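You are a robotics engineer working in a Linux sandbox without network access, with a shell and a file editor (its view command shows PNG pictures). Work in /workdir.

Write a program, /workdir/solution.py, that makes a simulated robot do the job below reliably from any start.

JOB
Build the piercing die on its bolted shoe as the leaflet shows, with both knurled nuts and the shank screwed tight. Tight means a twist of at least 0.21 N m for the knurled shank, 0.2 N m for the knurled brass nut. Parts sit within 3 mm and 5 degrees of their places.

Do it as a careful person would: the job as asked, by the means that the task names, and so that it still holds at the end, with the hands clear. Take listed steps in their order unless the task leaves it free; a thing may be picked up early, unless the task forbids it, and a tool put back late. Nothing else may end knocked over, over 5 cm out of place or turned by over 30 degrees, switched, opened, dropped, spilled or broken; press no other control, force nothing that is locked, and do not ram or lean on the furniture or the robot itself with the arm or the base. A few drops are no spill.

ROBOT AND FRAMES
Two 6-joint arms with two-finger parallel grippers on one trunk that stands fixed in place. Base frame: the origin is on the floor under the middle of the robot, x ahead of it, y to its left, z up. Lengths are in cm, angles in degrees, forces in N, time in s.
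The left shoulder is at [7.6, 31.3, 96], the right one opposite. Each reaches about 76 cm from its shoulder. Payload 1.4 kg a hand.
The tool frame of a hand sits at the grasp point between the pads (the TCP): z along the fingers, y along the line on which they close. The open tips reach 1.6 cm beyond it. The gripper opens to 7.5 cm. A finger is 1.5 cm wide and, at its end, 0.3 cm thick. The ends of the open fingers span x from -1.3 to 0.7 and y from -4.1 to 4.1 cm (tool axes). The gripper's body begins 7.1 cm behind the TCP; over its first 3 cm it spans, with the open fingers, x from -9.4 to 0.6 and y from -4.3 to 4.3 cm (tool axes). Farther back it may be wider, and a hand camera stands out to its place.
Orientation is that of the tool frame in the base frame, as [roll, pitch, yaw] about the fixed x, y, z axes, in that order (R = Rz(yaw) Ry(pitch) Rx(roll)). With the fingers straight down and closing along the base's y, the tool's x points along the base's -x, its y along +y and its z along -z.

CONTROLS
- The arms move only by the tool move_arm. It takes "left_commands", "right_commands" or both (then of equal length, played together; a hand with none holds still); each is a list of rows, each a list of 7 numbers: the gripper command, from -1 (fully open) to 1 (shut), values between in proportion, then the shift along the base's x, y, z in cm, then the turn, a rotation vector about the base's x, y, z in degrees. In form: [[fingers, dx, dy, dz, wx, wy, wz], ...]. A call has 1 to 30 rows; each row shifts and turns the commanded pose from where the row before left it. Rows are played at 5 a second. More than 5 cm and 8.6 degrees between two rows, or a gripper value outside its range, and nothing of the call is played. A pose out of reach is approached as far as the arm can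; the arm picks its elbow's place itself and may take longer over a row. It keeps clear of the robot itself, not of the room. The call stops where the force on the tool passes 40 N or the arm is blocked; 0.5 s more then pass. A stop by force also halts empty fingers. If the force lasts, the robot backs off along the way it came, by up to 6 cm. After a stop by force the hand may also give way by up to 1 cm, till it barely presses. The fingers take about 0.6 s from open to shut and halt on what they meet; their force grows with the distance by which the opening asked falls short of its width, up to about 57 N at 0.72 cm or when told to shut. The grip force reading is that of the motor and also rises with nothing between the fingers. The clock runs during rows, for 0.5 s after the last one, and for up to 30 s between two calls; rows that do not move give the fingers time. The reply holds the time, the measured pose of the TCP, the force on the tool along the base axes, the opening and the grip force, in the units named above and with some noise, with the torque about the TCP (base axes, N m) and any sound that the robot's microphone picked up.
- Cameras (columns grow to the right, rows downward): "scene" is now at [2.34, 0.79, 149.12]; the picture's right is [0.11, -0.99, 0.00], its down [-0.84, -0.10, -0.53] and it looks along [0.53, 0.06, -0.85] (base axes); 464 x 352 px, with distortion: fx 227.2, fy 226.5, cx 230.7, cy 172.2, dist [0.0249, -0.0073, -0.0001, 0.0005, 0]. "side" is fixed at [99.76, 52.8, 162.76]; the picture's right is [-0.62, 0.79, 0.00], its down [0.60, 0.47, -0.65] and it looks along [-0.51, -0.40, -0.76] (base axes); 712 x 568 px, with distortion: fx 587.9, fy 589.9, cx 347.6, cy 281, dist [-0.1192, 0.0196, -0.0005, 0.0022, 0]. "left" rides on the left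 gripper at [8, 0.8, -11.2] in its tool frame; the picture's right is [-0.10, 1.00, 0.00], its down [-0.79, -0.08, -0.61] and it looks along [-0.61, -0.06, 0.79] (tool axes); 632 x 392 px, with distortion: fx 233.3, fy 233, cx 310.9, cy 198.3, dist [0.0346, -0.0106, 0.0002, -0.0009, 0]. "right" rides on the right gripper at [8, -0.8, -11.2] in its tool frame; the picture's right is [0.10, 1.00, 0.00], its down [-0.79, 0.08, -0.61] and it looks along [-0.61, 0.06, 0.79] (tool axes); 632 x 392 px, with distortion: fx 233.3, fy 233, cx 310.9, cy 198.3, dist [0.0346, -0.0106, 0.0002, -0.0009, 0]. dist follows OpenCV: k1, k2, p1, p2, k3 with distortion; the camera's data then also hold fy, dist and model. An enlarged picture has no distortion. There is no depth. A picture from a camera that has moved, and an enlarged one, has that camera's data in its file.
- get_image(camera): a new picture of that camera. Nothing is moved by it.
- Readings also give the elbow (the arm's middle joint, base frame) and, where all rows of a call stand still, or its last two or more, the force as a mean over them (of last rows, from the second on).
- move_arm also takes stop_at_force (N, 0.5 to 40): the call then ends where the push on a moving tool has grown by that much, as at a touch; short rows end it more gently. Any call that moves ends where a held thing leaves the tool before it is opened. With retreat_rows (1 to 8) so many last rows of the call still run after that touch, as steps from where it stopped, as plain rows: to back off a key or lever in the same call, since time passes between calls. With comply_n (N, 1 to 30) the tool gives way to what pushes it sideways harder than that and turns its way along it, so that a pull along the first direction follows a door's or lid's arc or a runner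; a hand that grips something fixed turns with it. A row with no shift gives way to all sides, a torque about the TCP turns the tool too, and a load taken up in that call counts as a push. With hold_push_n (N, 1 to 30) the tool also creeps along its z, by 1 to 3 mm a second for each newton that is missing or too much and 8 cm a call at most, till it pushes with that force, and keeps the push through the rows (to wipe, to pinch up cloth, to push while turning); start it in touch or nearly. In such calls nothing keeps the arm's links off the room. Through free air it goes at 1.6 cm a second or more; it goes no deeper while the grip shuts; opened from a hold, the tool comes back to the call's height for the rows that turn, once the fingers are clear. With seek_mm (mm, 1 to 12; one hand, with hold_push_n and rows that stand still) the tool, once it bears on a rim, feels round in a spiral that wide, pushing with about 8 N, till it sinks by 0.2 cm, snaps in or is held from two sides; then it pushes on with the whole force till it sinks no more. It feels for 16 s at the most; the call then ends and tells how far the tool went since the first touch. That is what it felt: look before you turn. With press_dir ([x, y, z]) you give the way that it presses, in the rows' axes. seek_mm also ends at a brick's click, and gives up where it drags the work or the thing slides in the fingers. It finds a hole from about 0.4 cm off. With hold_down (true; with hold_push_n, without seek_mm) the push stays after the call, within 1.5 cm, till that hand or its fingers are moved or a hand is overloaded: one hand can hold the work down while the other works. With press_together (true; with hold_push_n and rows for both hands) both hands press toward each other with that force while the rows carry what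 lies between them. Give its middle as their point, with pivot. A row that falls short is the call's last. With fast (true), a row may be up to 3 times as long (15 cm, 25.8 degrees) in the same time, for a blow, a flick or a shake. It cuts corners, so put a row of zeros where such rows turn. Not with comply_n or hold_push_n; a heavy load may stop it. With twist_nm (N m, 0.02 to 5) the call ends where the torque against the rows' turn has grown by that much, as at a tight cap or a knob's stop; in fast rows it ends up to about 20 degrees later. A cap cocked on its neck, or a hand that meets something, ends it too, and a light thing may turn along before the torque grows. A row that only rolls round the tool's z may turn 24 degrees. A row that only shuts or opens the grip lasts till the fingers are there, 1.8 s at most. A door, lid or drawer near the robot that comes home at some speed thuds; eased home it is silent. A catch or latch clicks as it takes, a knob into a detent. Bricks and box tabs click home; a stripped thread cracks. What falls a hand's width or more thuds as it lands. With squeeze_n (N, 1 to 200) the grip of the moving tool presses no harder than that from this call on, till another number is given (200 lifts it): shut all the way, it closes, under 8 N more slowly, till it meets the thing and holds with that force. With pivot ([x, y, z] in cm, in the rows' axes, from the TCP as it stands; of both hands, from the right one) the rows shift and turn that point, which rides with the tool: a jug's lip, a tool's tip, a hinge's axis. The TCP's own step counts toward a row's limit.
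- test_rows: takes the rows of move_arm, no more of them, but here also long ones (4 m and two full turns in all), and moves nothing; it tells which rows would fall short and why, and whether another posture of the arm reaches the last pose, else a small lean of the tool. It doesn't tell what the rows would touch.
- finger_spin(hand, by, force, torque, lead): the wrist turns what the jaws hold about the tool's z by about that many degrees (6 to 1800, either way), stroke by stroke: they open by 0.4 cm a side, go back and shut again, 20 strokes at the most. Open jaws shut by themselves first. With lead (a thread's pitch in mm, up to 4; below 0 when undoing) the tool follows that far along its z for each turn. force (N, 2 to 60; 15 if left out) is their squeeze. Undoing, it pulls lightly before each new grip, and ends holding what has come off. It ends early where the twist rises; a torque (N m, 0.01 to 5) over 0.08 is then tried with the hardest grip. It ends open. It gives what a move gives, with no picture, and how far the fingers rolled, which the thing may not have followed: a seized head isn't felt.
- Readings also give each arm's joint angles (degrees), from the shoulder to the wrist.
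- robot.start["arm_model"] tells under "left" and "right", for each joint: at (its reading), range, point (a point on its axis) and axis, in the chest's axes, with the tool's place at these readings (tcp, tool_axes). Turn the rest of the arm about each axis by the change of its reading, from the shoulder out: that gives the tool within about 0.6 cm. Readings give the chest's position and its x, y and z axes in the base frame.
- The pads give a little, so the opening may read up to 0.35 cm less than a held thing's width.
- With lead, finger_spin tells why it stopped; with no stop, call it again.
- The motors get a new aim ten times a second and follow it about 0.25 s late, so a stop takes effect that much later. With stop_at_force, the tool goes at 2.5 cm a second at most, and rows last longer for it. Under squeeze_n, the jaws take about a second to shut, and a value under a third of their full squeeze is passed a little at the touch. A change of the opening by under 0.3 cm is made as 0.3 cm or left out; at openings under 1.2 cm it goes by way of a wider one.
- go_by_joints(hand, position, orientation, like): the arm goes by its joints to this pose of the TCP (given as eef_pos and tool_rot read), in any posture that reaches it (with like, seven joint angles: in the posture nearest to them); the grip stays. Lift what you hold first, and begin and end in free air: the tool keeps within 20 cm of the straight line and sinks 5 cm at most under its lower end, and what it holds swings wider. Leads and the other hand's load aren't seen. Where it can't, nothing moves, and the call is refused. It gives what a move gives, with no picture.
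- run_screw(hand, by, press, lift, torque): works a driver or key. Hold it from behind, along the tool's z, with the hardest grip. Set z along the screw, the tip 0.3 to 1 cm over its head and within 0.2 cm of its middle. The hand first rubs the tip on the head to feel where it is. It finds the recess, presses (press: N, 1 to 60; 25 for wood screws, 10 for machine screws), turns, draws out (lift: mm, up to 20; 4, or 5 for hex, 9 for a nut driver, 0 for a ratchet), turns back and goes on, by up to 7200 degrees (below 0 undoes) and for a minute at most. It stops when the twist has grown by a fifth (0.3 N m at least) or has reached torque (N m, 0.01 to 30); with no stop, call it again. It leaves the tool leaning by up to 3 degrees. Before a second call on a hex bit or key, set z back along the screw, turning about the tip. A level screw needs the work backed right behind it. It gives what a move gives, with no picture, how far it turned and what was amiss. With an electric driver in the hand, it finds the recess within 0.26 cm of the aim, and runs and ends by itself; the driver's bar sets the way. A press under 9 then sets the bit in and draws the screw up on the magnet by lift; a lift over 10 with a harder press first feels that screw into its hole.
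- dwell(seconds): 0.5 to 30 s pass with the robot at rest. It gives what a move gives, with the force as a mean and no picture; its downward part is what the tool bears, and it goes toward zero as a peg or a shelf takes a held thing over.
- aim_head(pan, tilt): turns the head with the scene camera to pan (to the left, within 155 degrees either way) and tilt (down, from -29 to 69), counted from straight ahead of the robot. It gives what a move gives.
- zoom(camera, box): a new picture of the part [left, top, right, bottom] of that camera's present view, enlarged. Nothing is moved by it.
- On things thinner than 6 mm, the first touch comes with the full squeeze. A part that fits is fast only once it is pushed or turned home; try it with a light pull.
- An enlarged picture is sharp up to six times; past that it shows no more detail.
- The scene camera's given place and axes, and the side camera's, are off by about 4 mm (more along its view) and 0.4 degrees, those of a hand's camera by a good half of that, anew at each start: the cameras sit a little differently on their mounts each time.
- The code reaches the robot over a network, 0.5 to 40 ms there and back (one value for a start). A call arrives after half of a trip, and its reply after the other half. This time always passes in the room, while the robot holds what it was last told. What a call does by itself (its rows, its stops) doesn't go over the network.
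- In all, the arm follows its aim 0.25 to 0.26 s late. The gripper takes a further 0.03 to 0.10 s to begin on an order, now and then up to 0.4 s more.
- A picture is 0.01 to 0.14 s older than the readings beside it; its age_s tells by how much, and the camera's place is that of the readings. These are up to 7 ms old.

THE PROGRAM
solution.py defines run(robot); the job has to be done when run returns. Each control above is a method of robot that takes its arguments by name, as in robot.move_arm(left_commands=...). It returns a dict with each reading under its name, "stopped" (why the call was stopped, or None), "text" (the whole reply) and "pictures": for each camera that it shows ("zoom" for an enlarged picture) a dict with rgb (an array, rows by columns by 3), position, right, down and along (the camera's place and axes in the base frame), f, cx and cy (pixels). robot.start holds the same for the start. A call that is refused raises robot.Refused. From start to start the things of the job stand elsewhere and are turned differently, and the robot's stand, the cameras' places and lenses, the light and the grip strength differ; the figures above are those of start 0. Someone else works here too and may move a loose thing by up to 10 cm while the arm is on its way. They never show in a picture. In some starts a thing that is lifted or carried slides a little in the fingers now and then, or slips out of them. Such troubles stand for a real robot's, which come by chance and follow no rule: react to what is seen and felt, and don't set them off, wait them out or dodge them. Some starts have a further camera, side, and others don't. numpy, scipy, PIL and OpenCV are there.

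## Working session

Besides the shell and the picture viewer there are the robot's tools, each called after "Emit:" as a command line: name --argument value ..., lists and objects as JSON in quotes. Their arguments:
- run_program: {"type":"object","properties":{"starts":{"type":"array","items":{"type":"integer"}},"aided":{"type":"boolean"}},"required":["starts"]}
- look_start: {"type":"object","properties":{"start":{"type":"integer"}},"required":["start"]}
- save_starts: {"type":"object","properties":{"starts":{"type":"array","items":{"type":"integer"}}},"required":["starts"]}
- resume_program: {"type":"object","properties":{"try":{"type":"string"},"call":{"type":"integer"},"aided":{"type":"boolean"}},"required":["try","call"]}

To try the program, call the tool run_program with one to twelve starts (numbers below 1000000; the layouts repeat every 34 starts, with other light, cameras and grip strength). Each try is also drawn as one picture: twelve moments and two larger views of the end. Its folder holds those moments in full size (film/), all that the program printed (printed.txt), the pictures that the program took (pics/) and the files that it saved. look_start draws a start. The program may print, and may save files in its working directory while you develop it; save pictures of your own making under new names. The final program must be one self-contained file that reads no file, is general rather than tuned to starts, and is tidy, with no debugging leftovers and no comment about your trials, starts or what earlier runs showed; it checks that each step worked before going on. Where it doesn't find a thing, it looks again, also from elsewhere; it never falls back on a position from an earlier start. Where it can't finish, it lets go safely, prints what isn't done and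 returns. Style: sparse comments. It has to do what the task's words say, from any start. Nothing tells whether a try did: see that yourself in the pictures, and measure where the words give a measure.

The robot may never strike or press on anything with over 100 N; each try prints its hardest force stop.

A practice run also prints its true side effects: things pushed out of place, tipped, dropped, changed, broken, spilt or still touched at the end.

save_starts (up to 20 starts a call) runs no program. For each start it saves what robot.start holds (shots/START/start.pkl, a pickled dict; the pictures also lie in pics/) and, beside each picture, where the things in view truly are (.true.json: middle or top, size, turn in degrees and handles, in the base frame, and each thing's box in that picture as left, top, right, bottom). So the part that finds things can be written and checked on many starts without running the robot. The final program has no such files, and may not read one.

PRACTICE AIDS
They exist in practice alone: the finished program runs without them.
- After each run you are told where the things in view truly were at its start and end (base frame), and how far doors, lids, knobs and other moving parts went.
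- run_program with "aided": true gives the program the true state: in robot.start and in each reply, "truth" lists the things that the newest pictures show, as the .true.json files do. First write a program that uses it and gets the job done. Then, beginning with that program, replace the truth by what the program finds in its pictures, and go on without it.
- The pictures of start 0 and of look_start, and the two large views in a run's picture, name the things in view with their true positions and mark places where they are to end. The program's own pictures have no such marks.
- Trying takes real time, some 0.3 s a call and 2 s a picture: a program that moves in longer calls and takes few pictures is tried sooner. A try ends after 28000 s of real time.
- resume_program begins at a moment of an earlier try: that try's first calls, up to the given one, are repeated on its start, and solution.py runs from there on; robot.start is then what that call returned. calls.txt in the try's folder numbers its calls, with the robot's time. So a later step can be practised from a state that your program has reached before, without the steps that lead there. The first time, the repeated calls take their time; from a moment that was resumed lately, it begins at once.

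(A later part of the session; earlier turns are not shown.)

```bash
cd /workdir; cat runs/011_start6/log.txt | cut -c1-260 | grep -v "found " | head -330
```

```text
1 0 mount [  7.72   0.63 -11.06]
2 0 mount [  8.31  -0.65 -11.44]
25 19 bearings left 0.83 [ 0.42  0.5  -0.14  2.14 -0.38 -3.54] [1.5  1.65 1.45 1.92 2.41 2.16]
27 21 bearings left 0.88 [ 0.21 -0.03 -0.01  0.01 -0.07 -0.18] [0.35 0.33 0.34 0.5  0.62 0.46]
29 24 bearings left 0.87 [ 0.    0.09 -0.04  0.28  0.21 -0.28] [0.31 0.31 0.31 0.45 0.5  0.42]
32 35 bearings right 0.77 [-0.33  0.13  0.05  0.94 -0.2  -4.31] [1.48 1.62 1.35 1.89 2.42 2.17]
34 38 bearings right 0.84 [ 0.07 -0.04 -0.07 -0.07 -0.27 -0.09] [0.31 0.3  0.3  0.46 0.55 0.42]
36 40 bearings right 0.90 [ 0.22 -0.05 -0.22 -0.49 -0.33 -0.16] [0.31 0.31 0.32 0.47 0.48 0.42]
36 40 checkpoint {'zoom': (25, 26), 'move_arm': (9, 94), 'aim_head': (1, 3), 'get_image': (1, 1)} cpu 8
36 40 BLOCK 0 left cost 0.5 tilt 10 [46.26 44.33 74.  ] final
39 48   look block 1.04 body [ 0.09  0.04 -0.    0.03  0.02  0.07] hand [-0.08 -0.04  0.13 -0.23 -0.14 -0.  ]
41 49   look block 1.02 body [ 0.   -0.    0.    0.03  0.    0.03] hand [-0.01  0.03 -0.02 -0.18 -0.03 -0.  ]
42 51   before grip [-0.01 -0.   -0.1  -0.12  0.35  0.02] [0.6 0.6 2.5]
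43 52   gripped 4.6 50.1 [-0.07 -0.04 -0.22 -0.21  0.53  0.18] [-0.9  0.4  2.5]
46 58   seat look 1.04 0.73 held [ 0.    0.03 -0.01 -0.1  -0.17  0.01] hand [ 0.71 -0.34  0.56 -0.13 -0.23 -0.19]
48 60   poor lock 0.23
48 60   seat look 1.05 0.80 held [ 0.    0.    0.01 -0.11 -0.07  0.01] hand [-0.45  0.62 -0.69  0.61  0.41  0.04]
48 60   over mouth [-0.23  0.48  0.07  0.11 -0.16 -0.02]
52 63   steered [-0.15  0.5   0.07 -0.47  0.26  0.16] [ 1.9 -1.8 -1.4]
53 64   lowered [-0.08  0.21  0.76  0.04 -0.35  0.09] [-12.2  11.7  -1.3] 
54 64   seat look 1.05 0.78 held [-0.    0.   -0.   -0.08 -0.03 -0.01] hand [-0.03  0.05  0.01  0.09 -0.02  0.11]
54 64   probed [-0.11  0.26  0.07  0.06 -0.41  0.18]
55 81    >> move_arm None | left joints allow a turn about the tool's z of: [70.0, -170.0] / the left tool went since the first touch: [-0.07, 0.0, 0.06]
55 81   sought [-0.    0.47 -0.01 -2.28 -4.18  0.1 ] [ 3.6 -5.   6.5]
56 81   seat look 1.05 0.62 held [ 0.   -0.01  0.   -0.06  0.07 -0.04] hand [-0.01 -0.08  0.16  0.01 -0.1  -0.04]
56 81   probed [-0.02  0.39  0.16 -2.33 -4.22  0.02]
57 98    >> move_arm None | left joints allow a turn about the tool's z of: [70.0, -170.0] / the left tool went since the first touch: [-0.06, 0.03, 0.01]
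57 98   sought [ 0.1   0.57  0.19 -2.98 -5.89  0.06] [ 6.2 -8.   6.6]
58 98   seat look 1.03 0.55 held [-0.   -0.01  0.    0.03  0.   -0.04] hand [-0.11 -0.01  0.01 -0.02  0.02 -0.13]
58 98   probed [-0.02  0.55  0.2  -2.97 -5.87 -0.1 ]
60 99   seat look 1.04 0.72 held [ 0.   -0.   -0.    0.    0.03 -0.03] hand [ 0.21 -0.2  -0.03 -0.03 -0.11 -0.11]
60 99   over mouth [ 0.01  0.2   0.07 -0.37  0.77  0.24]
64 102   steered [ 0.04  0.08  0.08 -0.52  0.88 -0.19] [ 7.7 -5.8  6.7]
65 103   lowered [-0.06 -0.01  0.78 -0.47 -0.28 -0.21] [1.5 0.  3.5] 
66 103   seat look 1.05 0.64 held [-0.    0.    0.    0.01  0.   -0.01] hand [ 0.01  0.07  0.01  0.07 -0.02  0.07]
66 103   probed [-0.05  0.06  0.09 -0.38 -0.29 -0.16]
67 120    >> move_arm None | left joints allow a turn about the tool's z of: [70.0, -170.0] / the left tool went since the first touch: [-0.08, 0.01, 0.02]
67 120   sought [ 0.14  0.31  0.09 -0.98 -2.44  0.19] [ 7.7 -8.   6.7]
68 120   seat look 1.04 0.75 held [-0.   -0.    0.   -0.52  0.04  0.02] hand [-0.15 -0.07  0.04 -0.05  0.08 -0.04]
68 120   probed [-0.02  0.23  0.16 -1.55 -2.32  0.18]
69 137    >> move_arm None | left joints allow a turn about the tool's z of: [70.0, -170.0] / the left tool went since the first touch: [-0.07, 0.04, 0.01]
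69 137   sought [-0.06  0.43  0.15 -1.99 -3.72  0.31] [ 1.2 -2.1  7.1]
70 137   seat look 1.04 0.60 held [ 0.   -0.01 -0.    0.04  0.01 -0.04] hand [ 0.04 -0.04  0.02 -0.01 -0.04 -0.04]
70 137   probed [-0.02  0.39  0.16 -1.97 -3.75  0.24]
72 138   seat look 1.04 0.76 held [ 0.   -0.   -0.01 -0.   -0.01 -0.  ] hand [ 0.17 -0.01 -0.04 -0.03 -0.05  0.03]
72 138   over mouth [-0.08  0.19  0.06 -0.08  0.66 -0.22]
76 141   steered [-0.01  0.    0.12 -0.8   0.27 -0.07] [ 8.6 -7.   7.6]
77 142   lowered [-0.01  0.01  0.72 -0.2  -0.22  0.  ] [-9.5  9.6  8.7] 
78 142   seat look 1.04 0.57 held [-0.   -0.    0.01  0.01  0.05 -0.02] hand [-0.1   0.03  0.04  0.06  0.06  0.05]
78 142   probed [-0.1   0.04  0.06 -0.13 -0.11  0.03]
79 157    >> move_arm stopped in row 2 (left hand): it sank and bears again, or is held from two sides; the commanded pose is now the measured one | left hand out of reach, approached as far as the arm can: row 2 (row 2: the arm can't take that pose from this 
79 157   sought [ 0.15 -0.34 -1.81  1.93  3.67  0.24] [-0.6 -0.6 -3.7]
80 157   seat look 1.01 0.72 held [ 0.    0.    0.01 -0.25  0.11 -0.  ] hand [-0.09  0.24  0.18 -0.09 -0.06 -0.11]
80 157   probed [ 0.06 -0.1  -1.61  1.6   3.71  0.11]
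81 159   lowered [ 0.17 -0.02  0.49  0.14 -0.5   0.48] [ 8.3 -4.6 -1.7] 
84 160   check block 1.03 [ 0.03 -0.01  0.05  0.05  0.08  0.42] hand [-0.12  0.02 -0.43  0.1   0.   -0.01]
84 160 checkpoint {'zoom': (40, 45), 'move_arm': (42, 643), 'aim_head': (1, 3), 'get_image': (1, 1)} cpu 11
84 160 BUTTON -1.6 left cost 1.8 tilt -5 [49.61 12.36 74.  ] final
86 163   look button 0.68 body [ 0.07  0.09  0.    0.03 -0.    0.  ] hand [-0.02 -0.02 -0.   -0.11  0.01  0.  ]
88 164   look button 0.79 body [-0.   -0.    0.    0.03 -0.03  0.  ] hand [ 0.01  0.01 -0.01 -0.09  0.08  0.  ]
93 168   before grip [ 0.36 -0.23  0.07 -0.29 -0.48  0.31] [ 3.3 -1.5  0.2]
94 169   gripped 1.44 49.3 [ 0.31 -0.19  0.07 -0.2  -0.32  0.32] [-1.9  0.5  0.1]
98 177   seat look 0.90 0.63 held [ 0.02  0.02  0.06  0.11 -0.1   0.  ] hand [ 0.61 -0.31  0.95 -0.27 -0.32 -0.13]
101 178   poor lock 0.39
101 178   seat look 0.89 0.88 held [-0.01  0.01 -0.01 -0.4   0.33  0.  ] hand [-0.83  0.46 -1.1   0.88  0.37  0.  ]
101 178   over mouth [ 0.06 -0.22  1.11 -1.28 -1.57  0.03]
105 182   steered [ 0.03 -0.01  0.41 -0.54 -1.09  1.57] [-4.5  3.1 -1. ]
106 183   lowered [ 0.37 -0.14  0.78 -0.69 -0.89  0.21] [-10.9   6.8  -0.4] 
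108 183   seat look 0.80 0.84 held [-0.01 -0.03  0.1   0.26 -0.13 -0.  ] hand [ 0.09  0.05 -0.12 -0.17  0.18  0.12]
108 183   probed [ 0.45 -0.11  0.04 -0.59 -0.85  0.33]
109 201    >> move_arm None | left joints allow a turn about the tool's z of: [60.0, -10.0] / the left tool went since the first touch: [-0.06, -0.03, -0.04]
109 201   sought [ 0.22 -0.52 -0.31 -7.11 -3.48  0.3 ] [ 5.1 -0.8 10.6]
111 201   seat look 0.77 0.80 held [-0.02 -0.01 -0.03  1.16 -0.56  0.  ] hand [ 0.26  0.11  0.3  -0.01 -0.22  0.07]
111 201   probed [ 0.53 -0.39 -0.03 -5.96 -4.27  0.28]
112 218    >> move_arm None | left joints allow a turn about the tool's z of: [220.0, -10.0] / the left tool went since the first touch: [-0.12, 0.05, -0.01]
112 218   sought [ 0.44 -0.28 -0.04 -6.82 -5.59  0.43] [ 0.1 -0.2 10.5]
114 218   seat look 0.68 0.85 held [-0.04 -0.03  0.07  1.64 -0.75 -0.  ] hand [ 0.05 -0.09  0.11 -0.24  0.03  0.08]
114 218   probed [ 0.45 -0.38  0.13 -5.42 -6.33  0.4 ]
117 220   seat look 0.78 0.85 held [ 0.05  0.01 -0.06  0.96 -0.57  0.  ] hand [ 0.07  0.    0.   -0.37 -0.11  0.08]
117 220   over mouth [ 0.49 -0.34  0.07 -0.53 -1.88 -0.14]
121 223   steered [-0.16  0.2  -0.66 -0.67 -0.5   0.21] [ 9.5 -6.7  4.2]
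122 224   lowered [-0.07  0.22 -0.05  0.86  0.2  -0.02] [-8.3  6.9 10.9] 
125 225   check button 0.61 [-0.01  0.01 -0.21 -0.11 -0.16  0.  ] hand [-0.15 -0.19 -0.12 -0.12 -0.01 -0.21]
125 225 checkpoint {'zoom': (55, 64), 'move_arm': (68, 987), 'aim_head': (1, 3), 'get_image': (1, 1)} cpu 14
125 225 BUTTON 1.6 left cost 1.3 tilt 5 [53.39  6.4  74.  ] final
128 234   look button 0.87 body [ 0.23  0.01  0.   -0.01 -0.02  0.  ] hand [-0.09 -0.   -0.29  0.09  0.14 -0.  ]
130 235   look button 0.90 body [-0.01 -0.03  0.01 -0.05 -0.01  0.  ] hand [ 0.06  0.33 -0.12  0.2   0.06  0.06]
135 241   before grip [ 0.66 -0.73 -0.67 -1.72 -2.87 -1.31] [11.2 -5.2 -2.3]
136 242   gripped 0.0 38.5 [ 0.56 -0.76 -0.67 -1.68 -2.79 -1.42] [ 9.7 -4.5 -2.2]
136 242 TROUBLE the fingers missed the button
157 250 checkpoint {'zoom': (74, 81), 'move_arm': (79, 1063), 'aim_head': (2, 6), 'get_image': (2, 2)} cpu 20
157 250 BUTTON 1.6 left cost 2.7 tilt 20 [56.15  5.66 74.  ] final
159 261   look button 0.74 body [ 0.3  -0.11  0.   -0.01 -0.02 -0.  ] hand [-0.13  0.06 -0.26  0.11  0.15 -0.01]
161 262   look button 0.77 body [-0.    0.    0.   -0.02 -0.01 -0.  ] hand [ 0.03 -0.02 -0.04  0.08  0.06 -0.  ]
166 266   before grip [ 0.34 -0.    0.35 -0.23 -0.32  0.39] [ 2.7 -1.3  0.2]
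167 267   gripped 1.48 49.8 [ 0.39  0.06  0.25 -0.28 -0.43  0.47] [ 6.7 -3.4  0.3]
171 273   seat look 0.76 0.86 held [ 0.03  0.03  0.18 -0.38  0.05  0.  ] hand [-0.33  0.13 -0.21  0.26  0.03 -0.04]
174 275   seat look 0.86 0.87 held [-0.02 -0.06 -0.01  0.25 -0.05 -0.  ] hand [ 0.06  0.05 -0.05  0.07 -0.08  0.09]
174 275   over mouth [ 0.33 -0.04  0.6   0.36 -0.83  0.47]
176 277   steered [-0.   -0.01  0.66  0.43  0.07  0.23] [-9.4  6.2 -0.2]
177 278   lowered [ 0.17 -0.19  0.74 -0.11 -0.02  0.16] [ 3.8 -3.1  4.9] 
179 278   seat look 0.80 0.85 held [ 0.02  0.04  0.01 -0.39 -0.03  0.  ] hand [-0.15 -0.04  0.01  0.03  0.29 -0.08]
179 278   probed [ 0.03 -0.19  0.06 -0.47  0.24  0.08]
180 296    >> move_arm None | left joints allow a turn about the tool's z of: [50.0, -190.0] / the left tool went since the first touch: [-0.08, -0.01, -0.01]
180 296   sought [ 0.08 -0.24 -0.22 -4.37 -4.37  0.33] [-1.1  0.5 10.5]
182 296   seat look 0.83 0.86 held [-0.04 -0.07 -0.09 -1.38  0.85 -0.  ] hand [ 0.1  -0.08  0.32 -0.24 -0.18 -0.07]
182 296   probed [ 0.13 -0.46  0.01 -5.99 -3.69  0.35]
183 313    >> move_arm None | left joints allow a turn about the tool's z of: [50.0, -190.0] / the left tool went since the first touch: [-0.1, 0.04, -0.01]
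183 313   sought [-0.01 -0.54  0.04 -6.68 -5.41  0.3 ] [ 2.3 -2.1  9.9]
185 313   seat look 0.79 0.88 held [ 0.02  0.1   0.12 -1.71  0.61  0.  ] hand [ 0.14  0.05 -0.07  0.09 -0.1   0.15]
185 313   probed [ 0.11 -0.42  0.08 -8.29 -4.9   0.56]
188 314   seat look 0.88 0.85 held [-0.03 -0.02 -0.03 -0.51  0.05  0.  ] hand [ 0.18  0.02 -0.01 -0.13 -0.24  0.06]
188 314   over mouth [ 0.08 -0.46  0.02 -1.95  0.03 -0.07]
192 317   steered [-0.02 -0.08 -0.03 -1.7   0.04  7.7 ] [-0.8  0.   9.2]
193 319   lowered [ 0.14  0.26  0.19  1.31 -0.69  1.1 ] [-0.9  1.3 12.2] 
196 320   check button 0.25 [-0.01 -0.01  0.39 -0.14 -0.04 -0.  ] hand [-0.03 -0.12 -0.02 -0.03 -0.16 -0.08]
196 320 checkpoint {'zoom': (89, 98), 'move_arm': (103, 1305), 'aim_head': (2, 6), 'get_image': (2, 2)} cpu 23
196 320 PIN 0 left cost 2.1 tilt 15 [39.49 36.44 74.  ] final
198 326   look pin 0.00 body [0. 0. 0. 0. 0. 0.] hand [0. 0. 0. 0. 0. 0.]
198 326 TROUBLE the pin is not where it was
218 330 checkpoint {'zoom': (107, 108), 'move_arm': (105, 1319), 'aim_head': (3, 7), 'get_image': (3, 3)} cpu 29
218 330 PIN 0 left cost 2.1 tilt 15 [39.49 36.43 74.  ] final
220 338   look pin 0.77 body [ 0.06 -0.01 -0.    0.02 -0.01  0.  ] hand [-0.02 -0.    0.05 -0.14  0.05  0.  ]
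222 339   look pin 0.74 body [-0.    0.    0.    0.06 -0.01  0.  ] hand [ 0.03 -0.01 -0.06 -0.19  0.06 -0.  ]
224 341   before grip [ 0.03  0.01 -0.05  0.08 -0.32 -0.05] [-0.4  0.8  2.5]
225 342   gripped 1.06 49.9 [ 0.03  0.01 -0.05  0.09 -0.33  0.03] [-0.8  0.7  2.7]
229 348   seat look 0.75 0.81 held [0.   0.   0.01 0.01 0.16 0.  ] hand [-0.35  0.17 -0.32  0.49  0.03 -0.19]
232 349   seat look 0.80 0.77 held [ 0.01  0.01  0.04 -0.57  0.56  0.  ] hand [-0.09 -0.11 -0.03  0.06  0.02 -0.18]
232 349   over mouth [ 0.13 -0.34  0.82 -1.12 -0.03 -0.19]
236 352   steered [0.   0.19 0.15 0.31 0.4  2.41] [-4.6  3.2 -0.9]
237 354   lowered [-0.01 -0.07  0.68 -0.25  0.01  0.39] [ 6.3 -5.1  5.1] 
239 354   seat look 0.74 0.77 held [-0.01  0.01  0.04 -0.14  0.43 -0.  ] hand [ 0.08  0.17 -0.01  0.14 -0.05  0.43]
239 354   probed [ 0.07  0.14  0.02 -0.25  0.39  0.82]
240 360    >> move_arm stopped in row 2 (left hand): it sank and bears again, or is held from two sides; the commanded pose is now the measured one | left joints allow a turn about the tool's z of: [70.0, -170.0] / the left tool went since the first touch: [-0
240 360   sought [ 0.01  0.08 -1.04 -0.18  0.66  0.8 ] [ 1.5 -1.3  0.3]
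242 360   seat look 0.84 0.79 held [ 0.03  0.   -0.02  0.65 -0.23  0.  ] hand [-0.04 -0.11 -0.   -0.04 -0.   -0.13]
242 360   probed [-0.04 -0.   -1.06  0.42  0.42  0.67]
245 362   check pin 0.52 [ 0.05 -0.02  0.75  0.08  0.09  0.  ] hand [ 0.02  0.02 -0.01 -0.04  0.01 -0.08]
245 362 checkpoint {'zoom': (118, 118), 'move_arm': (121, 1383), 'aim_head': (3, 7), 'get_image': (3, 3)} cpu 32
245 362 SPACER -4 left cost 1.9 tilt 20 [38.26 29.64 74.  ] final
247 367   look spacer 0.89 body [ 0.07  0.18 -0.    0.02 -0.01 -0.  ] hand [-0.02 -0.06  0.17 -0.12  0.06  0.  ]
249 368   look spacer 0.82 body [-0.   -0.01  0.    0.03 -0.03 -0.  ] hand [ 0.05  0.11 -0.05 -0.13  0.1  -0.  ]
250 370   before grip [-0.17 -0.    0.03 -0.04  0.43  0.14] [0.7 1.5 4.1]
251 371   gripped 2.09 49.9 [-0.22  0.06 -0.05  0.13  0.15  0.48] [-0.2  1.5  3.3]
255 376   seat look 0.73 0.71 held [ 0.01 -0.04 -0.03  0.86  0.28 -0.  ] hand [-0.21  0.27 -0.36  0.64  0.21 -0.06]
258 377   seat look 0.71 0.71 held [ 0.04 -0.1  -0.11  0.26  0.07  0.  ] hand [-0.07 -0.11 -0.02  0.05 -0.05 -0.25]
258 377   over mouth [-0.21 -0.09 -0.19  0.53  0.49 -0.65]
262 381   steered [-0.02  0.02  0.06  0.46 -0.18 -0.3 ] [ 8.7 -9.5  0.5]
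263 382   lowered [-0.04  0.06  0.45 -0.43 -0.01  0.09] [-5.1  4.4  0.2] 
265 382   seat look 0.71 0.71 held [-0.05  0.01  0.05 -1.03 -0.38 -0.  ] hand [ 0.03 -0.05 -0.02  0.05 -0.17  0.16]
265 382   probed [-0.04  0.01 -0.22 -1.42 -0.57  0.25]
266 388    >> move_arm stopped in row 2 (left hand): it sank and bears again, or is held from two sides; the commanded pose is now the measured one | left joints allow a turn about the tool's z of: [90.0, -140.0] / the left tool went since the first touch: [0.
266 388   sought [-0.03 -0.34 -3.5  -2.27 -0.28  0.24] [-0.5  0.6  0. ]
268 388   seat look 0.73 0.69 held [ 0.01  0.02 -0.02 -0.14 -0.46 -0.  ] hand [ 0.09  0.05 -0.03  0.01  0.12 -0.08]
268 388   probed [ 0.07 -0.27 -3.54 -2.4  -0.62  0.16]
271 390   check spacer 0.75 [-0.   -0.02 -0.05 -0.07  0.22 -0.  ] hand [-0.03 -0.03  0.05 -0.05 -0.   -0.07]
271 390 checkpoint {'zoom': (129, 128), 'move_arm': (136, 1446), 'aim_head': (3, 7), 'get_image': (3, 3)} cpu 34
271 390 SPACER 4 left cost 0.5 tilt 0 [32.98 32.26 74.  ] final
273 395   look spacer 0.91 body [ 0.03  0.17 -0.    0.03 -0.04 -0.  ] hand [-0.02 -0.06  0.23 -0.16  0.21 -0.  ]
275 396   look spacer 0.80 body [-0.   -0.01  0.01  0.03  0.02 -0.  ] hand [ 0.02  0.1  -0.06 -0.11 -0.1   0.  ]
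279 399   before grip [-0.    0.   -0.07 -0.07 -0.11 -0.03] [-7.5  1.1  4.3]
280 400   gripped 2.09 50.2 [ 0.   -0.01 -0.07 -0.05 -0.11 -0.07] [-3.8  1.2  2.6]
284 405   seat look 0.70 0.75 held [ 0.03  0.07 -0.21  0.73 -0.13 -0.  ] hand [-0.2   0.13 -0.15  0.36  0.11  0.18]
< truncated lines 165-175 >
...1 -0.1  1.4]
307 433   gripped 4.52 49.9 [ 0.06  0.09  0.18 -0.18  0.08  0.02] [0.4 1.1 0. ]
310 437   seat look 1.02 0.73 held [ 0.01  0.06  0.03  0.05  0.06 -0.05] hand [-0.18 -0.    0.19 -0.28  0.29 -0.03]
312 438   seat look 1.05 0.78 held [ 0.    0.    0.   -0.14 -0.03  0.02] hand [-0.07  0.1   0.    0.12  0.22  0.1 ]
312 438   over mouth [-0.24 -0.18  0.09 -0.42  0.68 -0.05]
316 441   steered [-0.17 -0.12  0.08 -0.28  0.55 -0.03] [-3.8 -3.4 -3.7]
317 443   lowered [ 0.08  0.1   0.2   0.1  -0.13  0.01] [ 0.2  0.3 -1.1] 
318 444   lowered [ 0.04  0.04  0.45  0.07 -0.08 -0.02] [-2.1 -0.6  1. ] 
321 446   check stripper 1.03 [-0.01 -0.01  0.33  1.94  0.93  0.09] hand [-0.    0.   -0.06 -0.05 -0.12  0.07]
321 446 checkpoint {'zoom': (141, 139), 'move_arm': (174, 1557), 'aim_head': (3, 7), 'get_image': (3, 3)} cpu 38
321 446 NUT -4 right cost 0.5 tilt 0 [28.51 -4.04 74.  ] final
323 450   look nut 0.80 body [-0.07  0.26  0.    0.    0.02 -0.  ] hand [ 0.02 -0.12 -0.15 -0.02 -0.15  0.  ]
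325 451   look nut 0.79 body [-0.    0.   -0.    0.01  0.04  0.  ] hand [ 0.01 -0.05  0.06 -0.05 -0.15  0.  ]
329 455   before grip [-0.03 -0.02  0.05 -0.24  0.18 -0.34] [ 0.8  0.1 -0.3]
330 456   gripped 2.36 50.3 [-0.08 -0.05  0.03 -0.28  0.25 -0.35] [-1.8 -2.3  1.1]
334 461   seat look 0.87 0.92 held [ 0.01 -0.1   0.   -0.48 -0.04  0.  ] hand [-0.12  0.1   0.04  0.05  0.21 -0.22]
337 463   seat look 0.87 0.96 held [ 0.   -0.03  0.09 -0.13 -0.1  -0.  ] hand [-0.01  0.04 -0.05  0.09  0.02  0.13]
337 463   over mouth [ 0.05  0.1   0.55  0.17 -0.18  0.14]
340 465   steered [ 0.01  0.01  0.54  0.03 -0.19 -0.46] [ 4.   2.9 -0.4]
341 467   lowered [ 0.11  0.07  0.72  0.18 -0.33  0.11] [-2.8 -1.1  3.2] 
343 467   seat look 0.87 0.95 held [-0.    0.02 -0.03 -0.21 -0.09 -0.  ] hand [-0.01 -0.07  0.05  0.24 -0.01  0.03]
343 467   probed [ 0.11  0.03  0.03  0.21 -0.43  0.14]
344 469   slid [-0.11  0.02 -0.54  0.2  -0.28  0.17] [ 4.9  2.3 -0.8]
346 469   seat look 0.88 0.94 held [-0.   -0.   -0.02 -0.16  0.07  0.  ] hand [ 0.04 -0.05 -0.01 -0.05 -0.   -0.08]
346 469   probed [-0.07 -0.04 -0.58 -0.   -0.21  0.08]
346 469 checkpoint {'zoom': (151, 148), 'move_arm': (189, 1609), 'aim_head': (3, 7), 'get_image': (3, 3)} cpu 40
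347 509    >> finger_spin the arm has no room for the strokes | fingers rolled: 173.0 / strokes: 5 / stopped: the arm has no room for the strokes
347 509   spun [  23.9    42.31   85.37   51.48    1.61 -116.3 ] 2.39 [-3.07 -0.73  5.75]
348 509   check nut 0.18 [ 0.01  0.02  0.16  0.11  0.07 -0.  ] hand [ 0.08 -0.07  0.12 -0.33 -0.06 -0.06]
349 534    >> finger_spin the arm has no room for the strokes | fingers rolled: 3.0 / strokes: 3 / stopped: the arm has no room for the strokes
349 534   spun [  23.56   41.87   86.36   50.66    2.37 -116.37] 2.39 [-3.22 -0.73  5.87]
350 534   check nut 0.21 [ 0.01 -0.    0.08  0.16 -0.03  0.  ] hand [-0.03  0.02 -0.02  0.06 -0.04  0.07]
351 535 checkpoint {'zoom': (153, 151), 'move_arm': (190, 1615), 'aim_head': (3, 7), 'get_image': (3, 3), 'finger_spin': (2, 327)} cpu 41
351 535 NUT 4 right cost 4.4 tilt 10 [51.96 -7.63 74.  ] [ 41. -43.  74.]
353 539   look nut 0.81 body [-0.02 -0.19  0.   -0.02  0.02 -0.  ] hand [ 0.01  0.08 -0.1   0.12 -0.08 -0.  ]
355 540   look nut 0.55 body [-0.    0.01 -0.    0.01  0.02  0.  ] hand [ 0.03 -0.08  0.09 -0.03 -0.06 -0.  ]
359 544   before grip [ 0.08  0.05 -0.    0.12 -0.14 -0.1 ] [ 2.8  2.  -0.2]
360 545   gripped 2.32 49.6 [ 0.07  0.05 -0.02  0.11 -0.1  -0.1 ] [ 0.1 -0.4  0. ]
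365 552   set down [-0.11  0.03 -0.09  0.07  0.18 -0.01] [-1.  -1.3  4.5]
367 554 NUT 4 right cost 0.5 tilt 0 [ 40.88 -42.96  74.  ] final
369 555   look nut 0.84 body [-0.02 -0.01 -0.   -0.    0.03 -0.  ] hand [ 0.02 -0.01  0.06  0.03 -0.2  -0.  ]
371 556   look nut 0.85 body [ 0.01  0.01 -0.   -0.04  0.03 -0.  ] hand [-0.08 -0.14  0.01  0.16 -0.13 -0.  ]
372 557   before grip [-0.05  0.05 -0.08  0.08  0.28  0.05] [-1.3 -0.1  2.7]
373 558   gripped 2.32 50.1 [-0.    0.05 -0.08  0.04  0.15  0.02] [-1.  -1.2  3. ]
377 563   seat look 0.82 0.89 held [-0.02  0.07 -0.03  0.24  0.13 -0.  ] hand [-0.09  0.08 -0.09 -0.41  0.01 -0.  ]
380 565   seat look 0.83 0.86 held [-0.02  0.   -0.01  0.22  0.03 -0.  ] hand [ 0.05 -0.02 -0.01 -0.11 -0.17 -0.05]
380 565   over mouth [-0.01 -0.15  0.07 -0.23 -0.11  0.09]
384 568   steered [ 0.01 -0.01  0.33  0.36 -0.08 -1.7 ] [-7.3 -4.7  0.1]
385 570   lowered [ 0.05  0.05  0.06  0.14 -0.35  0.06] [4.5 3.2 0.9] 
387 570   seat look 0.83 0.86 held [0.01 0.04 0.06 0.16 0.53 0.  ] hand [-0.07 -0.01 -0.01 -0.    0.02 -0.01]
387 570   probed [-0.01  0.09 -0.59  0.29  0.2   0.05]
387 570 checkpoint {'zoom': (164, 162), 'move_arm': (215, 1694), 'aim_head': (3, 7), 'get_image': (3, 3), 'finger_spin': (2, 327)} cpu 44
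388 586    >> finger_spin the arm has no room for the strokes | fingers rolled: 2.0 / strokes: 2 / stopped: the arm has no room for the strokes
388 586   spun [  32.05   50.25   69.75   60.98   -0.32 -116.15] 2.43 [3.37 0.07 6.02]
389 586   check nut 0.73 [-0.    0.06  0.8   0.47  0.21 -0.  ] hand [ 0.09  0.    0.04  0.01 -0.08  0.11]
390 610    >> finger_spin the arm has no room for the strokes | fingers rolled: 3.0 / strokes: 3 / stopped: the arm has no room for the strokes
390 610   spun [  31.98   49.66   71.12   59.36    0.31 -116.27] 2.43 [ 3.55 -0.05  6.01]
391 610   check nut 0.74 [-0.02  0.05  0.78  0.26  0.12 -0.  ] hand [-0.04 -0.05  0.02  0.08  0.04  0.02]
392 635    >> finger_spin the arm has no room for the strokes | fingers rolled: 3.0 / strokes: 3 / stopped: the arm has no room for the strokes
392 635   spun [  31.86   49.35   71.84   58.54    0.9  -116.27] 2.43 [ 3.59 -0.    6.03]
393 635   check nut 0.73 [-0.02  0.06  0.79  0.36  0.03 -0.  ] hand [ 0.    0.01 -0.01  0.06  0.03  0.02]
394 660    >> finger_spin the arm has no room for the strokes | fingers rolled: 3.0 / strokes: 3 / stopped: the arm has no room for the strokes
394 660   spun [  31.84   49.43   71.83   58.35    1.39 -116.27] 2.43 [3.76 0.01 6.01]
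395 660   check nut 0.76 [-0.01  0.06  0.81  0.41  0.01 -0.  ] hand [ 0.01 -0.04  0.01  0.01  0.01 -0.02]
396 684    >> finger_spin the arm has no room for the strokes | fingers rolled: 3.0 / strokes: 3 / stopped: the arm has no room for the strokes
396 684   spun [  31.63   48.29   74.15   55.91    2.33 -116.27] 2.43 [3.85 0.   6.05]
397 684   check nut 0.77 [-0.02  0.06  0.81  0.33 -0.02 -0.  ] hand [ 0.01  0.   -0.01  0.04  0.02 -0.  ]
398 686 checkpoint {'zoom': (169, 168), 'move_arm': (216, 1703), 'aim_head': (3, 7), 'get_image': (3, 3), 'finger_spin': (7, 1107)} cpu 46
398 686 PILLAR -8.5 left cost 3.2 tilt 30 [52.98 35.06 74.6 ] final
401 696   look pillar 0.90 body [ 0.14 -0.02 -0.    0.24 -0.01 -0.  ] hand [-0.06  0.01  0.18 -0.03  0.01  0.  ]
403 697   look pillar 0.96 body [-0.    0.    0.    0.31  0.07 -0.  ] hand [ 0.02 -0.02 -0.04 -0.03 -0.01 -0.  ]
406 700   before grip [-0.05  0.03  0.02  0.08  0.04 -0.12] [0.1 1.6 2. ]
407 701   gripped 1.52 49.7 [-0.13  0.01 -0.08  0.06  0.13 -0.17] [0.3 1.  1.5]
411 707   seat look 0.92 0.55 held [ 0.03 -0.06  0.07  0.17 -0.29  0.  ] hand [-0.27  0.25 -0.51  0.51 -0.12  0.05]
414 709   seat look 0.96 0.57 held [ 0.02  0.    0.   -0.02 -0.   -0.  ] hand [-0.08 -0.09  0.02  0.07  0.03 -0.23]
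414 709   over mouth [-0.06 -0.3   0.06 -0.13  0.25 -0.41]
418 712   steered [-0.22  0.22  0.01  0.77  0.38 -0.88] [ 0.7 -1.9 -0.9]
419 713   lowered [ 0.02 -0.04 -0.05  0.02  0.02 -0.01] [ 9.3 -9.9 -0.7] 
420 714   lowered [ 0.06 -0.07  0.41 -0.47 -0.42  0.02] [ 7.2 -7.1  4.5] 
423 716   check pillar 0.93 [-0.   -0.02  0.34 -0.01 -0.    0.  ] hand [ 0.04  0.06 -0.09  0.01  0.08 -0.02]
423 716 checkpoint {'zoom': (176, 175), 'move_arm': (234, 1800), 'aim_head': (3, 7), 'get_image': (3, 3), 'finger_spin': (7, 1107)} cpu 48
423 716 PILLAR 8.5 left cost 0.0 tilt 0 [51.84 30.17 74.6 ] final
425 722   look pillar 0.83 body [ 0.15  0.05 -0.    0.43  0.03  0.  ] hand [-0.07 -0.02  0.21 -0.05  0.02  0.  ]
427 723   look pillar 0.82 body [-0.    0.   -0.   -0.05 -0.02 -0.  ] hand [ 0.04 -0.02  0.01  0.   -0.01 -0.  ]
432 728   before grip [-0.15 -0.02 -0.02 -0.04 -0.09  0.08] [-2.8 -1.2 -2.1]
433 729   gripped 1.48 50.2 [-0.02 -0.02  0.16 -0.07 -0.29  0.05] [-4.2  0.   0.4]
437 733   seat look 0.73 0.69 held [0.04 0.04 0.05 0.11 0.08 0.  ] hand [-0.37  0.01 -0.27  0.02 -0.27  0.27]
440 735   seat look 0.67 0.74 held [ 0.01 -0.    0.03  0.01  0.19  0.  ] hand [ 0.05  0.07  0.06  0.14 -0.2  -0.01]
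440 735   over mouth [ 0.34 -0.06  0.86 -0.13 -0.51 -0.02]
444 738   steered [-0.01  0.1   0.45 -0.1  -0.25  0.07] [-3.   2.6 -4.1]
445 740   lowered [-0.07  0.02 -0.07 -0.05 -0.22 -0.08] [-0.9  1.1  1.1] 
446 741   lowered [-0.05  0.04  0.26 -0.2  -0.37 -0.01] [ 2.9 -1.2  2.5] 
449 743   check pillar 0.69 [-0.    0.05  0.14  0.08 -0.43 -0.  ] hand [ 0.01 -0.09 -0.18  0.17 -0.31  0.17]
449 743 checkpoint {'zoom': (183, 183), 'move_arm': (253, 1876), 'aim_head': (3, 7), 'get_image': (3, 3), 'finger_spin': (7, 1107)} cpu 50
449 743 SPRING -8.5 right cost 0.5 tilt 0 [ 34.64 -13.01  74.  ] final
452 753   look spring 0.97 body [ 0.08  0.01 -0.   -0.03  0.01  0.  ] hand [-0.03 -0.    0.11  0.17 -0.04 -0.  ]
454 754   look spring 0.95 body [-0.    0.    0.   -0.08 -0.02  0.  ] hand [ 0.04 -0.03  0.    0.16  0.04  0.  ]
457 757   before grip [-0.   -0.01  0.03  0.11 -0.06  0.07] [ 2.1  1.9 -3.1]
458 758   gripped 3.08 50.5 [ 0.01 -0.03  0.05  0.11 -0.06  0.05] [3.5 1.3 0. ]
462 762   seat look 0.86 0.73 held [-0.   -0.04 -0.21  0.25  0.18  0.  ] hand [-0.08  0.26 -0.04 -0.17  0.31  0.24]
465 763   seat look 0.88 0.75 held [-0.02 -0.01 -0.02  0.09 -0.18  0.  ] hand [-0.04  0.1   0.05  0.04  0.07 -0.04]
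465 763   over mouth [ 0.01  0.09  0.61  0.13 -0.28 -0.1 ]
468 766   steered [-0.03 -0.    0.46 -0.11 -0.05  0.47] [-4.  -1.6 -0.9]
469 767   lowered [ 0.01 -0.01  0.08 -0.08  0.1  -0.  ] [-2.8 -0.3  1.6] 
470 770   lowered [ 0.09  0.03  0.05  0.15 -0.1  -0.03] [4.1 4.3 0.4] 
473 772   check spring 0.79 [ 0.02 -0.02 -0.07  0.02  0.14 -0.  ] hand [ 0.06  0.01 -0.05  0.04 -0.06 -0.05]
473 772 checkpoint {'zoom': (190, 190), 'move_arm': (270, 1961), 'aim_head': (3, 7), 'get_image': (3, 3), 'finger_spin': (7, 1107)} cpu 53
473 772 SPRING 8.5 right cost 2.6 tilt -10 [ 51.91 -42.01  74.  ] final
475 776   look spring 0.93 body [-0.19 -0.18 -0.   -0.03  0.01 -0.  ] hand [ 0.08  0.07  0.17  0.12 -0.06 -0.  ]
477 777   look spring 0.90 body [ 0.   -0.02  0.    0.02 -0.01 -0.  ] hand [ 0.01  0.2  -0.03 -0.04  0.01  0.  ]
481 781   before grip [-0.1  -0.06 -0.03 -0.17  0.32  0.02] [-5.1 -0.3 -0.5]
482 782   gripped 3.08 49.8 [-0.08  0.   -0.03 -0.19  0.21  0.1 ] [0.9 0.6 0.9]
486 787   seat look 0.94 0.63 held [-0.11  0.04 -0.08  0.04  0.27 -0.  ] hand [-0.26  0.1  -0.34 -0.26  0.9  -0.17]
489 789   seat look 0.94 0.62 held [-0.01  0.   -0.02  0.04 -0.08  0.  ] hand [ 0.13 -0.12 -0.07 -0.2   0.19 -0.02]
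489 789   over mouth [ 0.02 -0.05  0.42 -0.09  0.13 -0.08]
493 792   steered [-0.08 -0.11  0.33 -0.79  0.31  3.33] [4.2 6.4 0.6]
494 794   lowered [-0.11 -0.08 -0.67 -0.3   0.35  0.11] [ 6.5  7.8 -0.2] 
495 796   lowered [ 0.01  0.02  0.    0.19 -0.2   0.07] [0.2 1.3 0.9] 
498 798   check spring 0.92 [ 0.01 -0.01 -0.36  0.04  0.47 -0.  ] hand [-0.12  0.02 -0.26 -0.01 -0.22  0.22]
498 798 checkpoint {'zoom': (197, 198), 'move_arm': (288, 2048), 'aim_head': (3, 7), 'get_image': (3, 3), 'finger_spin': (7, 1107)} cpu 55
498 798 BUSH -8.5 right cost 1.3 tilt 0 [ 41.49 -31.22  74.  ] final
500 805   look bush 0.84 body [-0.17 -0.17 -0.01 -0.04  0.03  0.  ] hand [ 0.07  0.06  0.44  0.24 -0.15 -0.  ]
502 807   look bush 0.82 body [ 0.    0.    0.   -0.01  0.08  0.  ] hand [-0.04 -0.04  0.01  0.05 -0.33  0.  ]
505 810   before grip [ 0.01  0.02  0.    0.1  -0.22  0.42] [-0.4 -0.5 -0.4]
506 810   gripped 2.24 50.6 [ 0.02  0.02  0.02  0.1  -0.23  0.43] [ 1.3  0.1 -0.4]
510 815   seat look 0.70 0.85 held [-0.01  0.01  0.   -0.26  0.38 -0.  ] hand [ 0.03  0.28 -0.13 -0.23  0.31 -0.02]
513 817   seat look 0.72 0.80 held [ 0.03  0.01 -0.03 -0.17  0.03 -0.  ] hand [-0.02 -0.02  0.1   0.04 -0.21 -0.07]
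513 817   over mouth [-0.13 -0.08  0.19 -0.29  0.16  0.27]
514 818   steered [-0.01  0.01  0.15  0.3   0.25  3.06] [9.6 4.5 0.7]
515 819   lowered [-0.01 -0.01 -0.07 -0.    0.02  0.12] [-1.9 -0.4  0.1] 
516 821   lowered [0.05 0.01 0.13 0.03 0.   0.13] [-0.3  0.3  1.3] 
519 823   check bush 0.85 [ 0.01  0.    0.03 -0.4   0.17  0.  ] hand [ 0.07 -0.01 -0.04  0.07  0.02  0.02]
519 823 checkpoint {'zoom': (204, 206), 'move_arm': (302, 2120), 'aim_head': (3, 7), 'get_image': (3, 3), 'finger_spin': (7, 1107)} cpu 57
519 823 BUSH 8.5 right cost 2.1 tilt 15 [ 56.75 -27.71  74.  ] final
521 826   look bush 0.83 body [-0.02 -0.12 -0.   -0.06  0.04  0.  ] hand [ 0.02  0.05  0.3   0.29 -0.18  0.  ]
523 828   look bush 0.79 body [ 0.   -0.01 -0.   -0.03  0.05  0.  ] hand [-0.    0.05  0.02  0.11 -0.16  0.  ]
526 831   before grip [-0.24  0.01 -0.23  0.08  0.35 -0.07] [ 3.2  0.  -1.7]
527 832   gripped 3.31 49.8 [-0.34  0.01 -0.23  0.07  0.54 -0.02] [ 1.3 -0.2 -0.2]
527 832 TROUBLE the fingers missed the bush
528 833    >> move_arm stopped in row 4 (right hand): the held thing left the tool; the commanded pose is now the measured one | right joints allow a turn about the tool's z of: [120.0, -120.0] / stopped in row 4 (right hand): the held thing left the tool; the
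547 834 checkpoint {'zoom': (223, 218), 'move_arm': (309, 2144), 'aim_head': (4, 9), 'get_image': (4, 4), 'finger_spin': (7, 1107)} cpu 61
547 834 BUSH 8.5 right cost 2.1 tilt 15 [ 55.8  -27.61  74.  ] final
549 839   look bush 0.83 body [ 0.07 -0.37 -0.   -0.03  0.02  0.  ] hand [-0.02  0.09  0.11  0.15 -0.1   0.  ]
551 840   look bush 0.80 body [-0.01  0.04  0.   -0.03  0.03  0.  ] hand [ 0.09 -0.29 -0.04  0.07 -0.09  0.  ]
555 844   before grip [ 0.12  0.03  0.04 -0.04  0.01  0.03] [-8.8 -1.  -0.2]
556 844   gripped 2.28 50.2 [ 0.13  0.03  0.06 -0.04  0.01  0.03] [-2.8 -0.7  0.5]
560 849   seat look 0.72 0.71 held [-0.01  0.   -0.07 -0.05  0.14 -0.  ] hand [-0.22  0.1  -0.15 -0.19 -0.12  0.05]
563 851   seat look 0.75 0.71 held [-0.02 -0.02  0.05  0.57 -0.29 -0.  ] hand [-0.03 -0.05 -0.11 -0.09  0.03 -0.01]
563 851   over mouth [ 0.21  0.04  0.89  1.19 -1.14 -0.13]
567 854   steered [-0.11 -0.11  0.04  0.21  0.54 -1.42] [-11.9 -10.3  -3. ]
568 855   lowered [ 0.18  0.12  0.44  0.54 -0.66  0.07] [13.5 12.   0.3] 
570 855   seat look 0.73 0.68 held [-0.01  0.01  0.   -0.64  0.34 -0.  ] hand [ 0.09 -0.1  -0.06 -0.01  0.03 -0.08]
570 855   probed [ 0.15  0.09 -0.31 -0.11 -0.3  -0.01]
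571 876    >> move_arm None | right joints allow a turn about the tool's z of: [130.0, -110.0] / the right tool went since the first touch: [-0.06, 0.06, -0.02]
571 876   sought [ 0.32  0.35 -3.48  4.31 -5.73  0.72] [ -7.8 -10.2   7.1]
573 876   seat look 0.72 0.60 held [ 0.02  0.04  0.15 -0.59  0.4   0.  ] hand [ 0.05  0.04  0.18  0.4  -0.12  0.19]
573 876   probed [ 0.36  0.43 -3.15  4.14 -5.44  0.91]
```

```bash
cd /workdir; tail -n +331 runs/011_start6/log.txt | cut -c1-220 | grep -v "found " | tail -40; echo ------; grep -v "found " runs/011_start7/log.txt | cut -c1-200 | tail -n +9
```

```text
519 823 BUSH 8.5 right cost 2.1 tilt 15 [ 56.75 -27.71  74.  ] final
521 826   look bush 0.83 body [-0.02 -0.12 -0.   -0.06  0.04  0.  ] hand [ 0.02  0.05  0.3   0.29 -0.18  0.  ]
523 828   look bush 0.79 body [ 0.   -0.01 -0.   -0.03  0.05  0.  ] hand [-0.    0.05  0.02  0.11 -0.16  0.  ]
526 831   before grip [-0.24  0.01 -0.23  0.08  0.35 -0.07] [ 3.2  0.  -1.7]
527 832   gripped 3.31 49.8 [-0.34  0.01 -0.23  0.07  0.54 -0.02] [ 1.3 -0.2 -0.2]
527 832 TROUBLE the fingers missed the bush
528 833    >> move_arm stopped in row 4 (right hand): the held thing left the tool; the commanded pose is now the measured one | right joints allow a turn about the tool's z of: [120.0, -120.0] / stopped in row 4 (right 
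547 834 checkpoint {'zoom': (223, 218), 'move_arm': (309, 2144), 'aim_head': (4, 9), 'get_image': (4, 4), 'finger_spin': (7, 1107)} cpu 61
547 834 BUSH 8.5 right cost 2.1 tilt 15 [ 55.8  -27.61  74.  ] final
549 839   look bush 0.83 body [ 0.07 -0.37 -0.   -0.03  0.02  0.  ] hand [-0.02  0.09  0.11  0.15 -0.1   0.  ]
551 840   look bush 0.80 body [-0.01  0.04  0.   -0.03  0.03  0.  ] hand [ 0.09 -0.29 -0.04  0.07 -0.09  0.  ]
555 844   before grip [ 0.12  0.03  0.04 -0.04  0.01  0.03] [-8.8 -1.  -0.2]
556 844   gripped 2.28 50.2 [ 0.13  0.03  0.06 -0.04  0.01  0.03] [-2.8 -0.7  0.5]
560 849   seat look 0.72 0.71 held [-0.01  0.   -0.07 -0.05  0.14 -0.  ] hand [-0.22  0.1  -0.15 -0.19 -0.12  0.05]
563 851   seat look 0.75 0.71 held [-0.02 -0.02  0.05  0.57 -0.29 -0.  ] hand [-0.03 -0.05 -0.11 -0.09  0.03 -0.01]
563 851   over mouth [ 0.21  0.04  0.89  1.19 -1.14 -0.13]
567 854   steered [-0.11 -0.11  0.04  0.21  0.54 -1.42] [-11.9 -10.3  -3. ]
568 855   lowered [ 0.18  0.12  0.44  0.54 -0.66  0.07] [13.5 12.   0.3] 
570 855   seat look 0.73 0.68 held [-0.01  0.01  0.   -0.64  0.34 -0.  ] hand [ 0.09 -0.1  -0.06 -0.01  0.03 -0.08]
570 855   probed [ 0.15  0.09 -0.31 -0.11 -0.3  -0.01]
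571 876    >> move_arm None | right joints allow a turn about the tool's z of: [130.0, -110.0] / the right tool went since the first touch: [-0.06, 0.06, -0.02]
571 876   sought [ 0.32  0.35 -3.48  4.31 -5.73  0.72] [ -7.8 -10.2   7.1]
573 876   seat look 0.72 0.60 held [ 0.02  0.04  0.15 -0.59  0.4   0.  ] hand [ 0.05  0.04  0.18  0.4  -0.12  0.19]
573 876   probed [ 0.36  0.43 -3.15  4.14 -5.44  0.91]
576 879   check bush 0.68 [-0.05  0.06 -0.08  0.21 -0.02 -0.  ] hand [-0.03 -0.03  0.    0.07 -0.03 -0.  ]
576 879 checkpoint {'zoom': (234, 230), 'move_arm': (327, 2319), 'aim_head': (4, 9), 'get_image': (4, 4), 'finger_spin': (7, 1107)} cpu 66
576 879 HOLDER 0 right cost 0.0 tilt 0 [ 30.66 -36.62  74.  ] final
578 885   look holder 0.84 body [-0.34 -0.26 -0.   -0.04  0.06  0.01] hand [ 0.13  0.08  0.26  0.26 -0.35 -0.  ]
580 886   look holder 0.93 body [ 0.01 -0.01  0.   -0.07  0.07  0.19] hand [-0.11  0.08 -0.01  0.16 -0.24 -0.02]
585 890   before grip [-0.06  0.06  0.47  0.34  0.07 -0.03] [-4.   0.6  9.4]
586 891   gripped 2.24 48.0 [-0.07  0.06  0.47  0.35  0.08 -0.03] [-1.9  1.4  9.5]
586 891 TROUBLE the fingers missed the holder
606 895 checkpoint {'zoom': (253, 244), 'move_arm': (336, 2395), 'aim_head': (5, 14), 'get_image': (5, 5), 'finger_spin': (7, 1107)} cpu 70
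606 895 HOLDER 0 right cost 0.0 tilt 0 [ 30.77 -36.88  74.  ] final
608 901   look holder 0.92 body [-0.29 -0.25 -0.   -0.06  0.06 -0.04] hand [ 0.1   0.08  0.12  0.35 -0.34 -0.  ]
610 902   look holder 0.87 body [ 0.01 -0.01 -0.   -0.03  0.05  0.02] hand [-0.08  0.14  0.01  0.06 -0.18 -0.  ]
615 906   before grip [-0.12  0.02  0.43  0.07  0.19  0.05] [-4.6  1.7  6.2]
616 908   gripped 2.24 47.6 [-0.12  0.02  0.44  0.07  0.2   0.05] [-3.9  1.9  5.8]
616 908 TROUBLE the fingers missed the holder
636 911 checkpoint {'zoom': (272, 257), 'move_arm': (345, 2473), 'aim_head': (6, 18), 'get_image': (6, 6), 'finger_spin': (7, 1107)} cpu 75
------
36 39 checkpoint {'zoom': (25, 27), 'move_arm': (9, 86), 'aim_head': (1, 4), 'get_image': (1, 1)} cpu 7
36 39 BLOCK 0 left cost 0.3 tilt 0 [34.78 -3.6  74.  ] final
39 51   look block 1.09 body [ 0.15 -0.06  0.    0.   -0.01  0.17] hand [-0.12  0.06 -0.18 -0.01  0.12 -0.01]
41 52   look block 1.10 body [-0.01 -0.02  0.   -0.03 -0.02 -0.23] hand [ 0.16  0.23 -0.04  0.1   0.11  0.04]
46 56   before grip [ 0.2  -0.17  0.12 -0.27 -0.37  0.13] [-2.   2.2  1.2]
47 57   gripped 4.59 59.5 [ 0.13 -0.17  0.11 -0.17 -0.37  0.21] [ 1.3 -1.   0.9]
50 61   seat look 1.01 0.86 held [ 0.   -0.07  0.02 -0.1   0.03 -0.47] hand [-0.15  0.04  0.1  -0.03  0.09  0.26]
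52 62   seat look 1.01 0.85 held [ 0.   -0.   -0.    0.22  0.04  0.03] hand [-0.11 -0.11 -0.06 -0.06  0.04 -0.15]
52 62   over mouth [-0.28 -0.05  0.06  0.36  0.54  0.01]
56 65   steered [ 0.09 -0.1   0.23  0.48 -0.33 -0.02] [-1.8  3.1 -6.4]
57 66   lowered [ 0.3  -0.13  0.73 -0.09 -0.54  0.07] [ 3.9 -5.5  2.7] 
58 66   seat look 1.02 0.80 held [-0.   -0.    0.    0.05  0.04  0.02] hand [-0.07 -0.03  0.04 -0.01 -0.02 -0.16]
58 66   probed [ 0.22 -0.16  0.07 -0.06 -0.51 -0.07]
59 69   slid [ 0.21 -0.11  0.08 -0.36 -0.68 -0.03] [ 5.2 -5.8 -3.5]
60 69   seat look 1.02 0.81 held [-0.    0.    0.    0.02  0.02  0.  ] hand [ 0.01 -0.04  0.01 -0.02 -0.05 -0.12]
60 69   probed [ 0.21 -0.15  0.1  -0.36 -0.71 -0.15]
61 71   slid [ 0.1  -0.04  0.09 -0.36 -0.72 -0.01] [ 5.9 -5.5 -3.7]
62 71   seat look 1.02 0.76 held [ 0.    0.    0.    0.02  0.03 -0.01] hand [ 0.03 -0.06  0.   -0.01 -0.03 -0.06]
62 71   probed [ 0.14 -0.1   0.09 -0.35 -0.73 -0.09]
64 72   seat look 1.02 0.91 held [-0.    0.    0.   -0.03  0.02  0.03] hand [ 0.06  0.04 -0.04  0.07 -0.04  0.02]
64 72   over mouth [-0.02  0.09  0.04  0.31  0.35  0.02]
68 74   steered [ 0.09 -0.04  0.44  0.16  0.33 -0.16] [-3.2  2.2 -5.8]
69 76   lowered [ 0.28 -0.26  0.75 -0.21 -0.65 -0.18] [ 9.1 -5.  -1.2] 
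70 76   seat look 1.02 0.81 held [ 0.   -0.    0.    0.25  0.01  0.02] hand [-0.04  0.08  0.03  0.02  0.04  0.04]
70 76   probed [ 0.24 -0.17  0.07  0.06 -0.6  -0.12]
71 78   slid [ 0.26 -0.13  0.13 -0.53 -1.01  0.01] [ 6.6 -6.1 -2.8]
72 78   seat look 1.02 0.81 held [-0.   -0.   -0.    0.    0.03  0.01] hand [-0.   -0.01 -0.02  0.01  0.02 -0.04]
72 78   probed [ 0.26 -0.15  0.12 -0.51 -0.96 -0.02]
73 80   slid [ 0.26 -0.11  0.11 -0.4  -0.98 -0.02] [ 4.4 -3.6  0.9]
74 80   seat look 1.02 0.82 held [ 0.   -0.   -0.    0.01  0.02 -0.  ] hand [ 0.   -0.03  0.    0.    0.03 -0.03]
74 80   probed [ 0.26 -0.14  0.11 -0.39 -0.94 -0.05]
76 81   seat look 1.01 0.84 held [ 0.    0.01  0.    0.01  0.04 -0.01] hand [ 0.09 -0.05 -0.01 -0.02 -0.05 -0.01]
76 81   over mouth [-0.04  0.05  0.08  0.24  0.34 -0.06]
78 82   steered [ 0.   -0.01  0.35  0.1   0.35 -0.05] [ 0.5 -1.  -7.2]
79 84   lowered [ 0.3  -0.12  0.76 -0.01 -0.55 -0.09] [ 9.2 -7.   5.4] 
80 84   seat look 1.02 0.80 held [-0.   -0.01  0.    0.09  0.01  0.02] hand [-0.16  0.04  0.02  0.03  0.03 -0.02]
80 84   probed [ 0.13 -0.09  0.07  0.11 -0.51 -0.09]
81 86   slid [ 0.11 -0.09  0.13 -0.44 -0.63 -0.06] [ 5.9 -6.6 -3.1]
82 86   seat look 1.03 0.79 held [0.   0.   0.   0.   0.02 0.  ] hand [ 0.04  0.02 -0.01  0.02 -0.01  0.04]
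82 86   probed [ 0.15 -0.07  0.11 -0.42 -0.62 -0.02]
83 88   slid [-0.05 -0.06  0.13 -0.18 -0.48 -0.09] [ 9.3 -5.1 -5.9]
84 88   seat look 1.02 0.89 held [-0.    0.   -0.01 -0.    0.05 -0.  ] hand [ 0.06  0.06  0.01 -0.02 -0.02 -0.07]
84 88   probed [ 0.    0.01  0.13 -0.2  -0.44 -0.16]
84 88 TROUBLE the block did not go in
Traceback (most recent call last):
  File "solution.py", line 1791, in run
    job.fit(seat)
    ~~~~~~~^^^^^^
  File "solution.py", line 1684, in fit
    return self.insert(carry, seat)
           ~~~~~~~~~~~^^^^^^^^^^^^^
  File "solution.py", line 1626, in insert
    self.enter(arm, seat, carry.end)
    ~~~~~~~~~~^^^^^^^^^^^^^^^^^^^^^^
  File "solution.py", line 1612, in enter
    raise Trouble(f'the {seat.shape.name} did not go in')
<run_path>.Trouble: the block did not go in

During handling of the above exception, another exception occurred:

Traceback (most recent call last):
  File "solution.py", line 1794, in run
    job.recover()
    ~~~~~~~~~~~^^
  File "solution.py", line 1698, in recover
    raise Trouble('still holding')
<run_path>.Trouble: still holding
```

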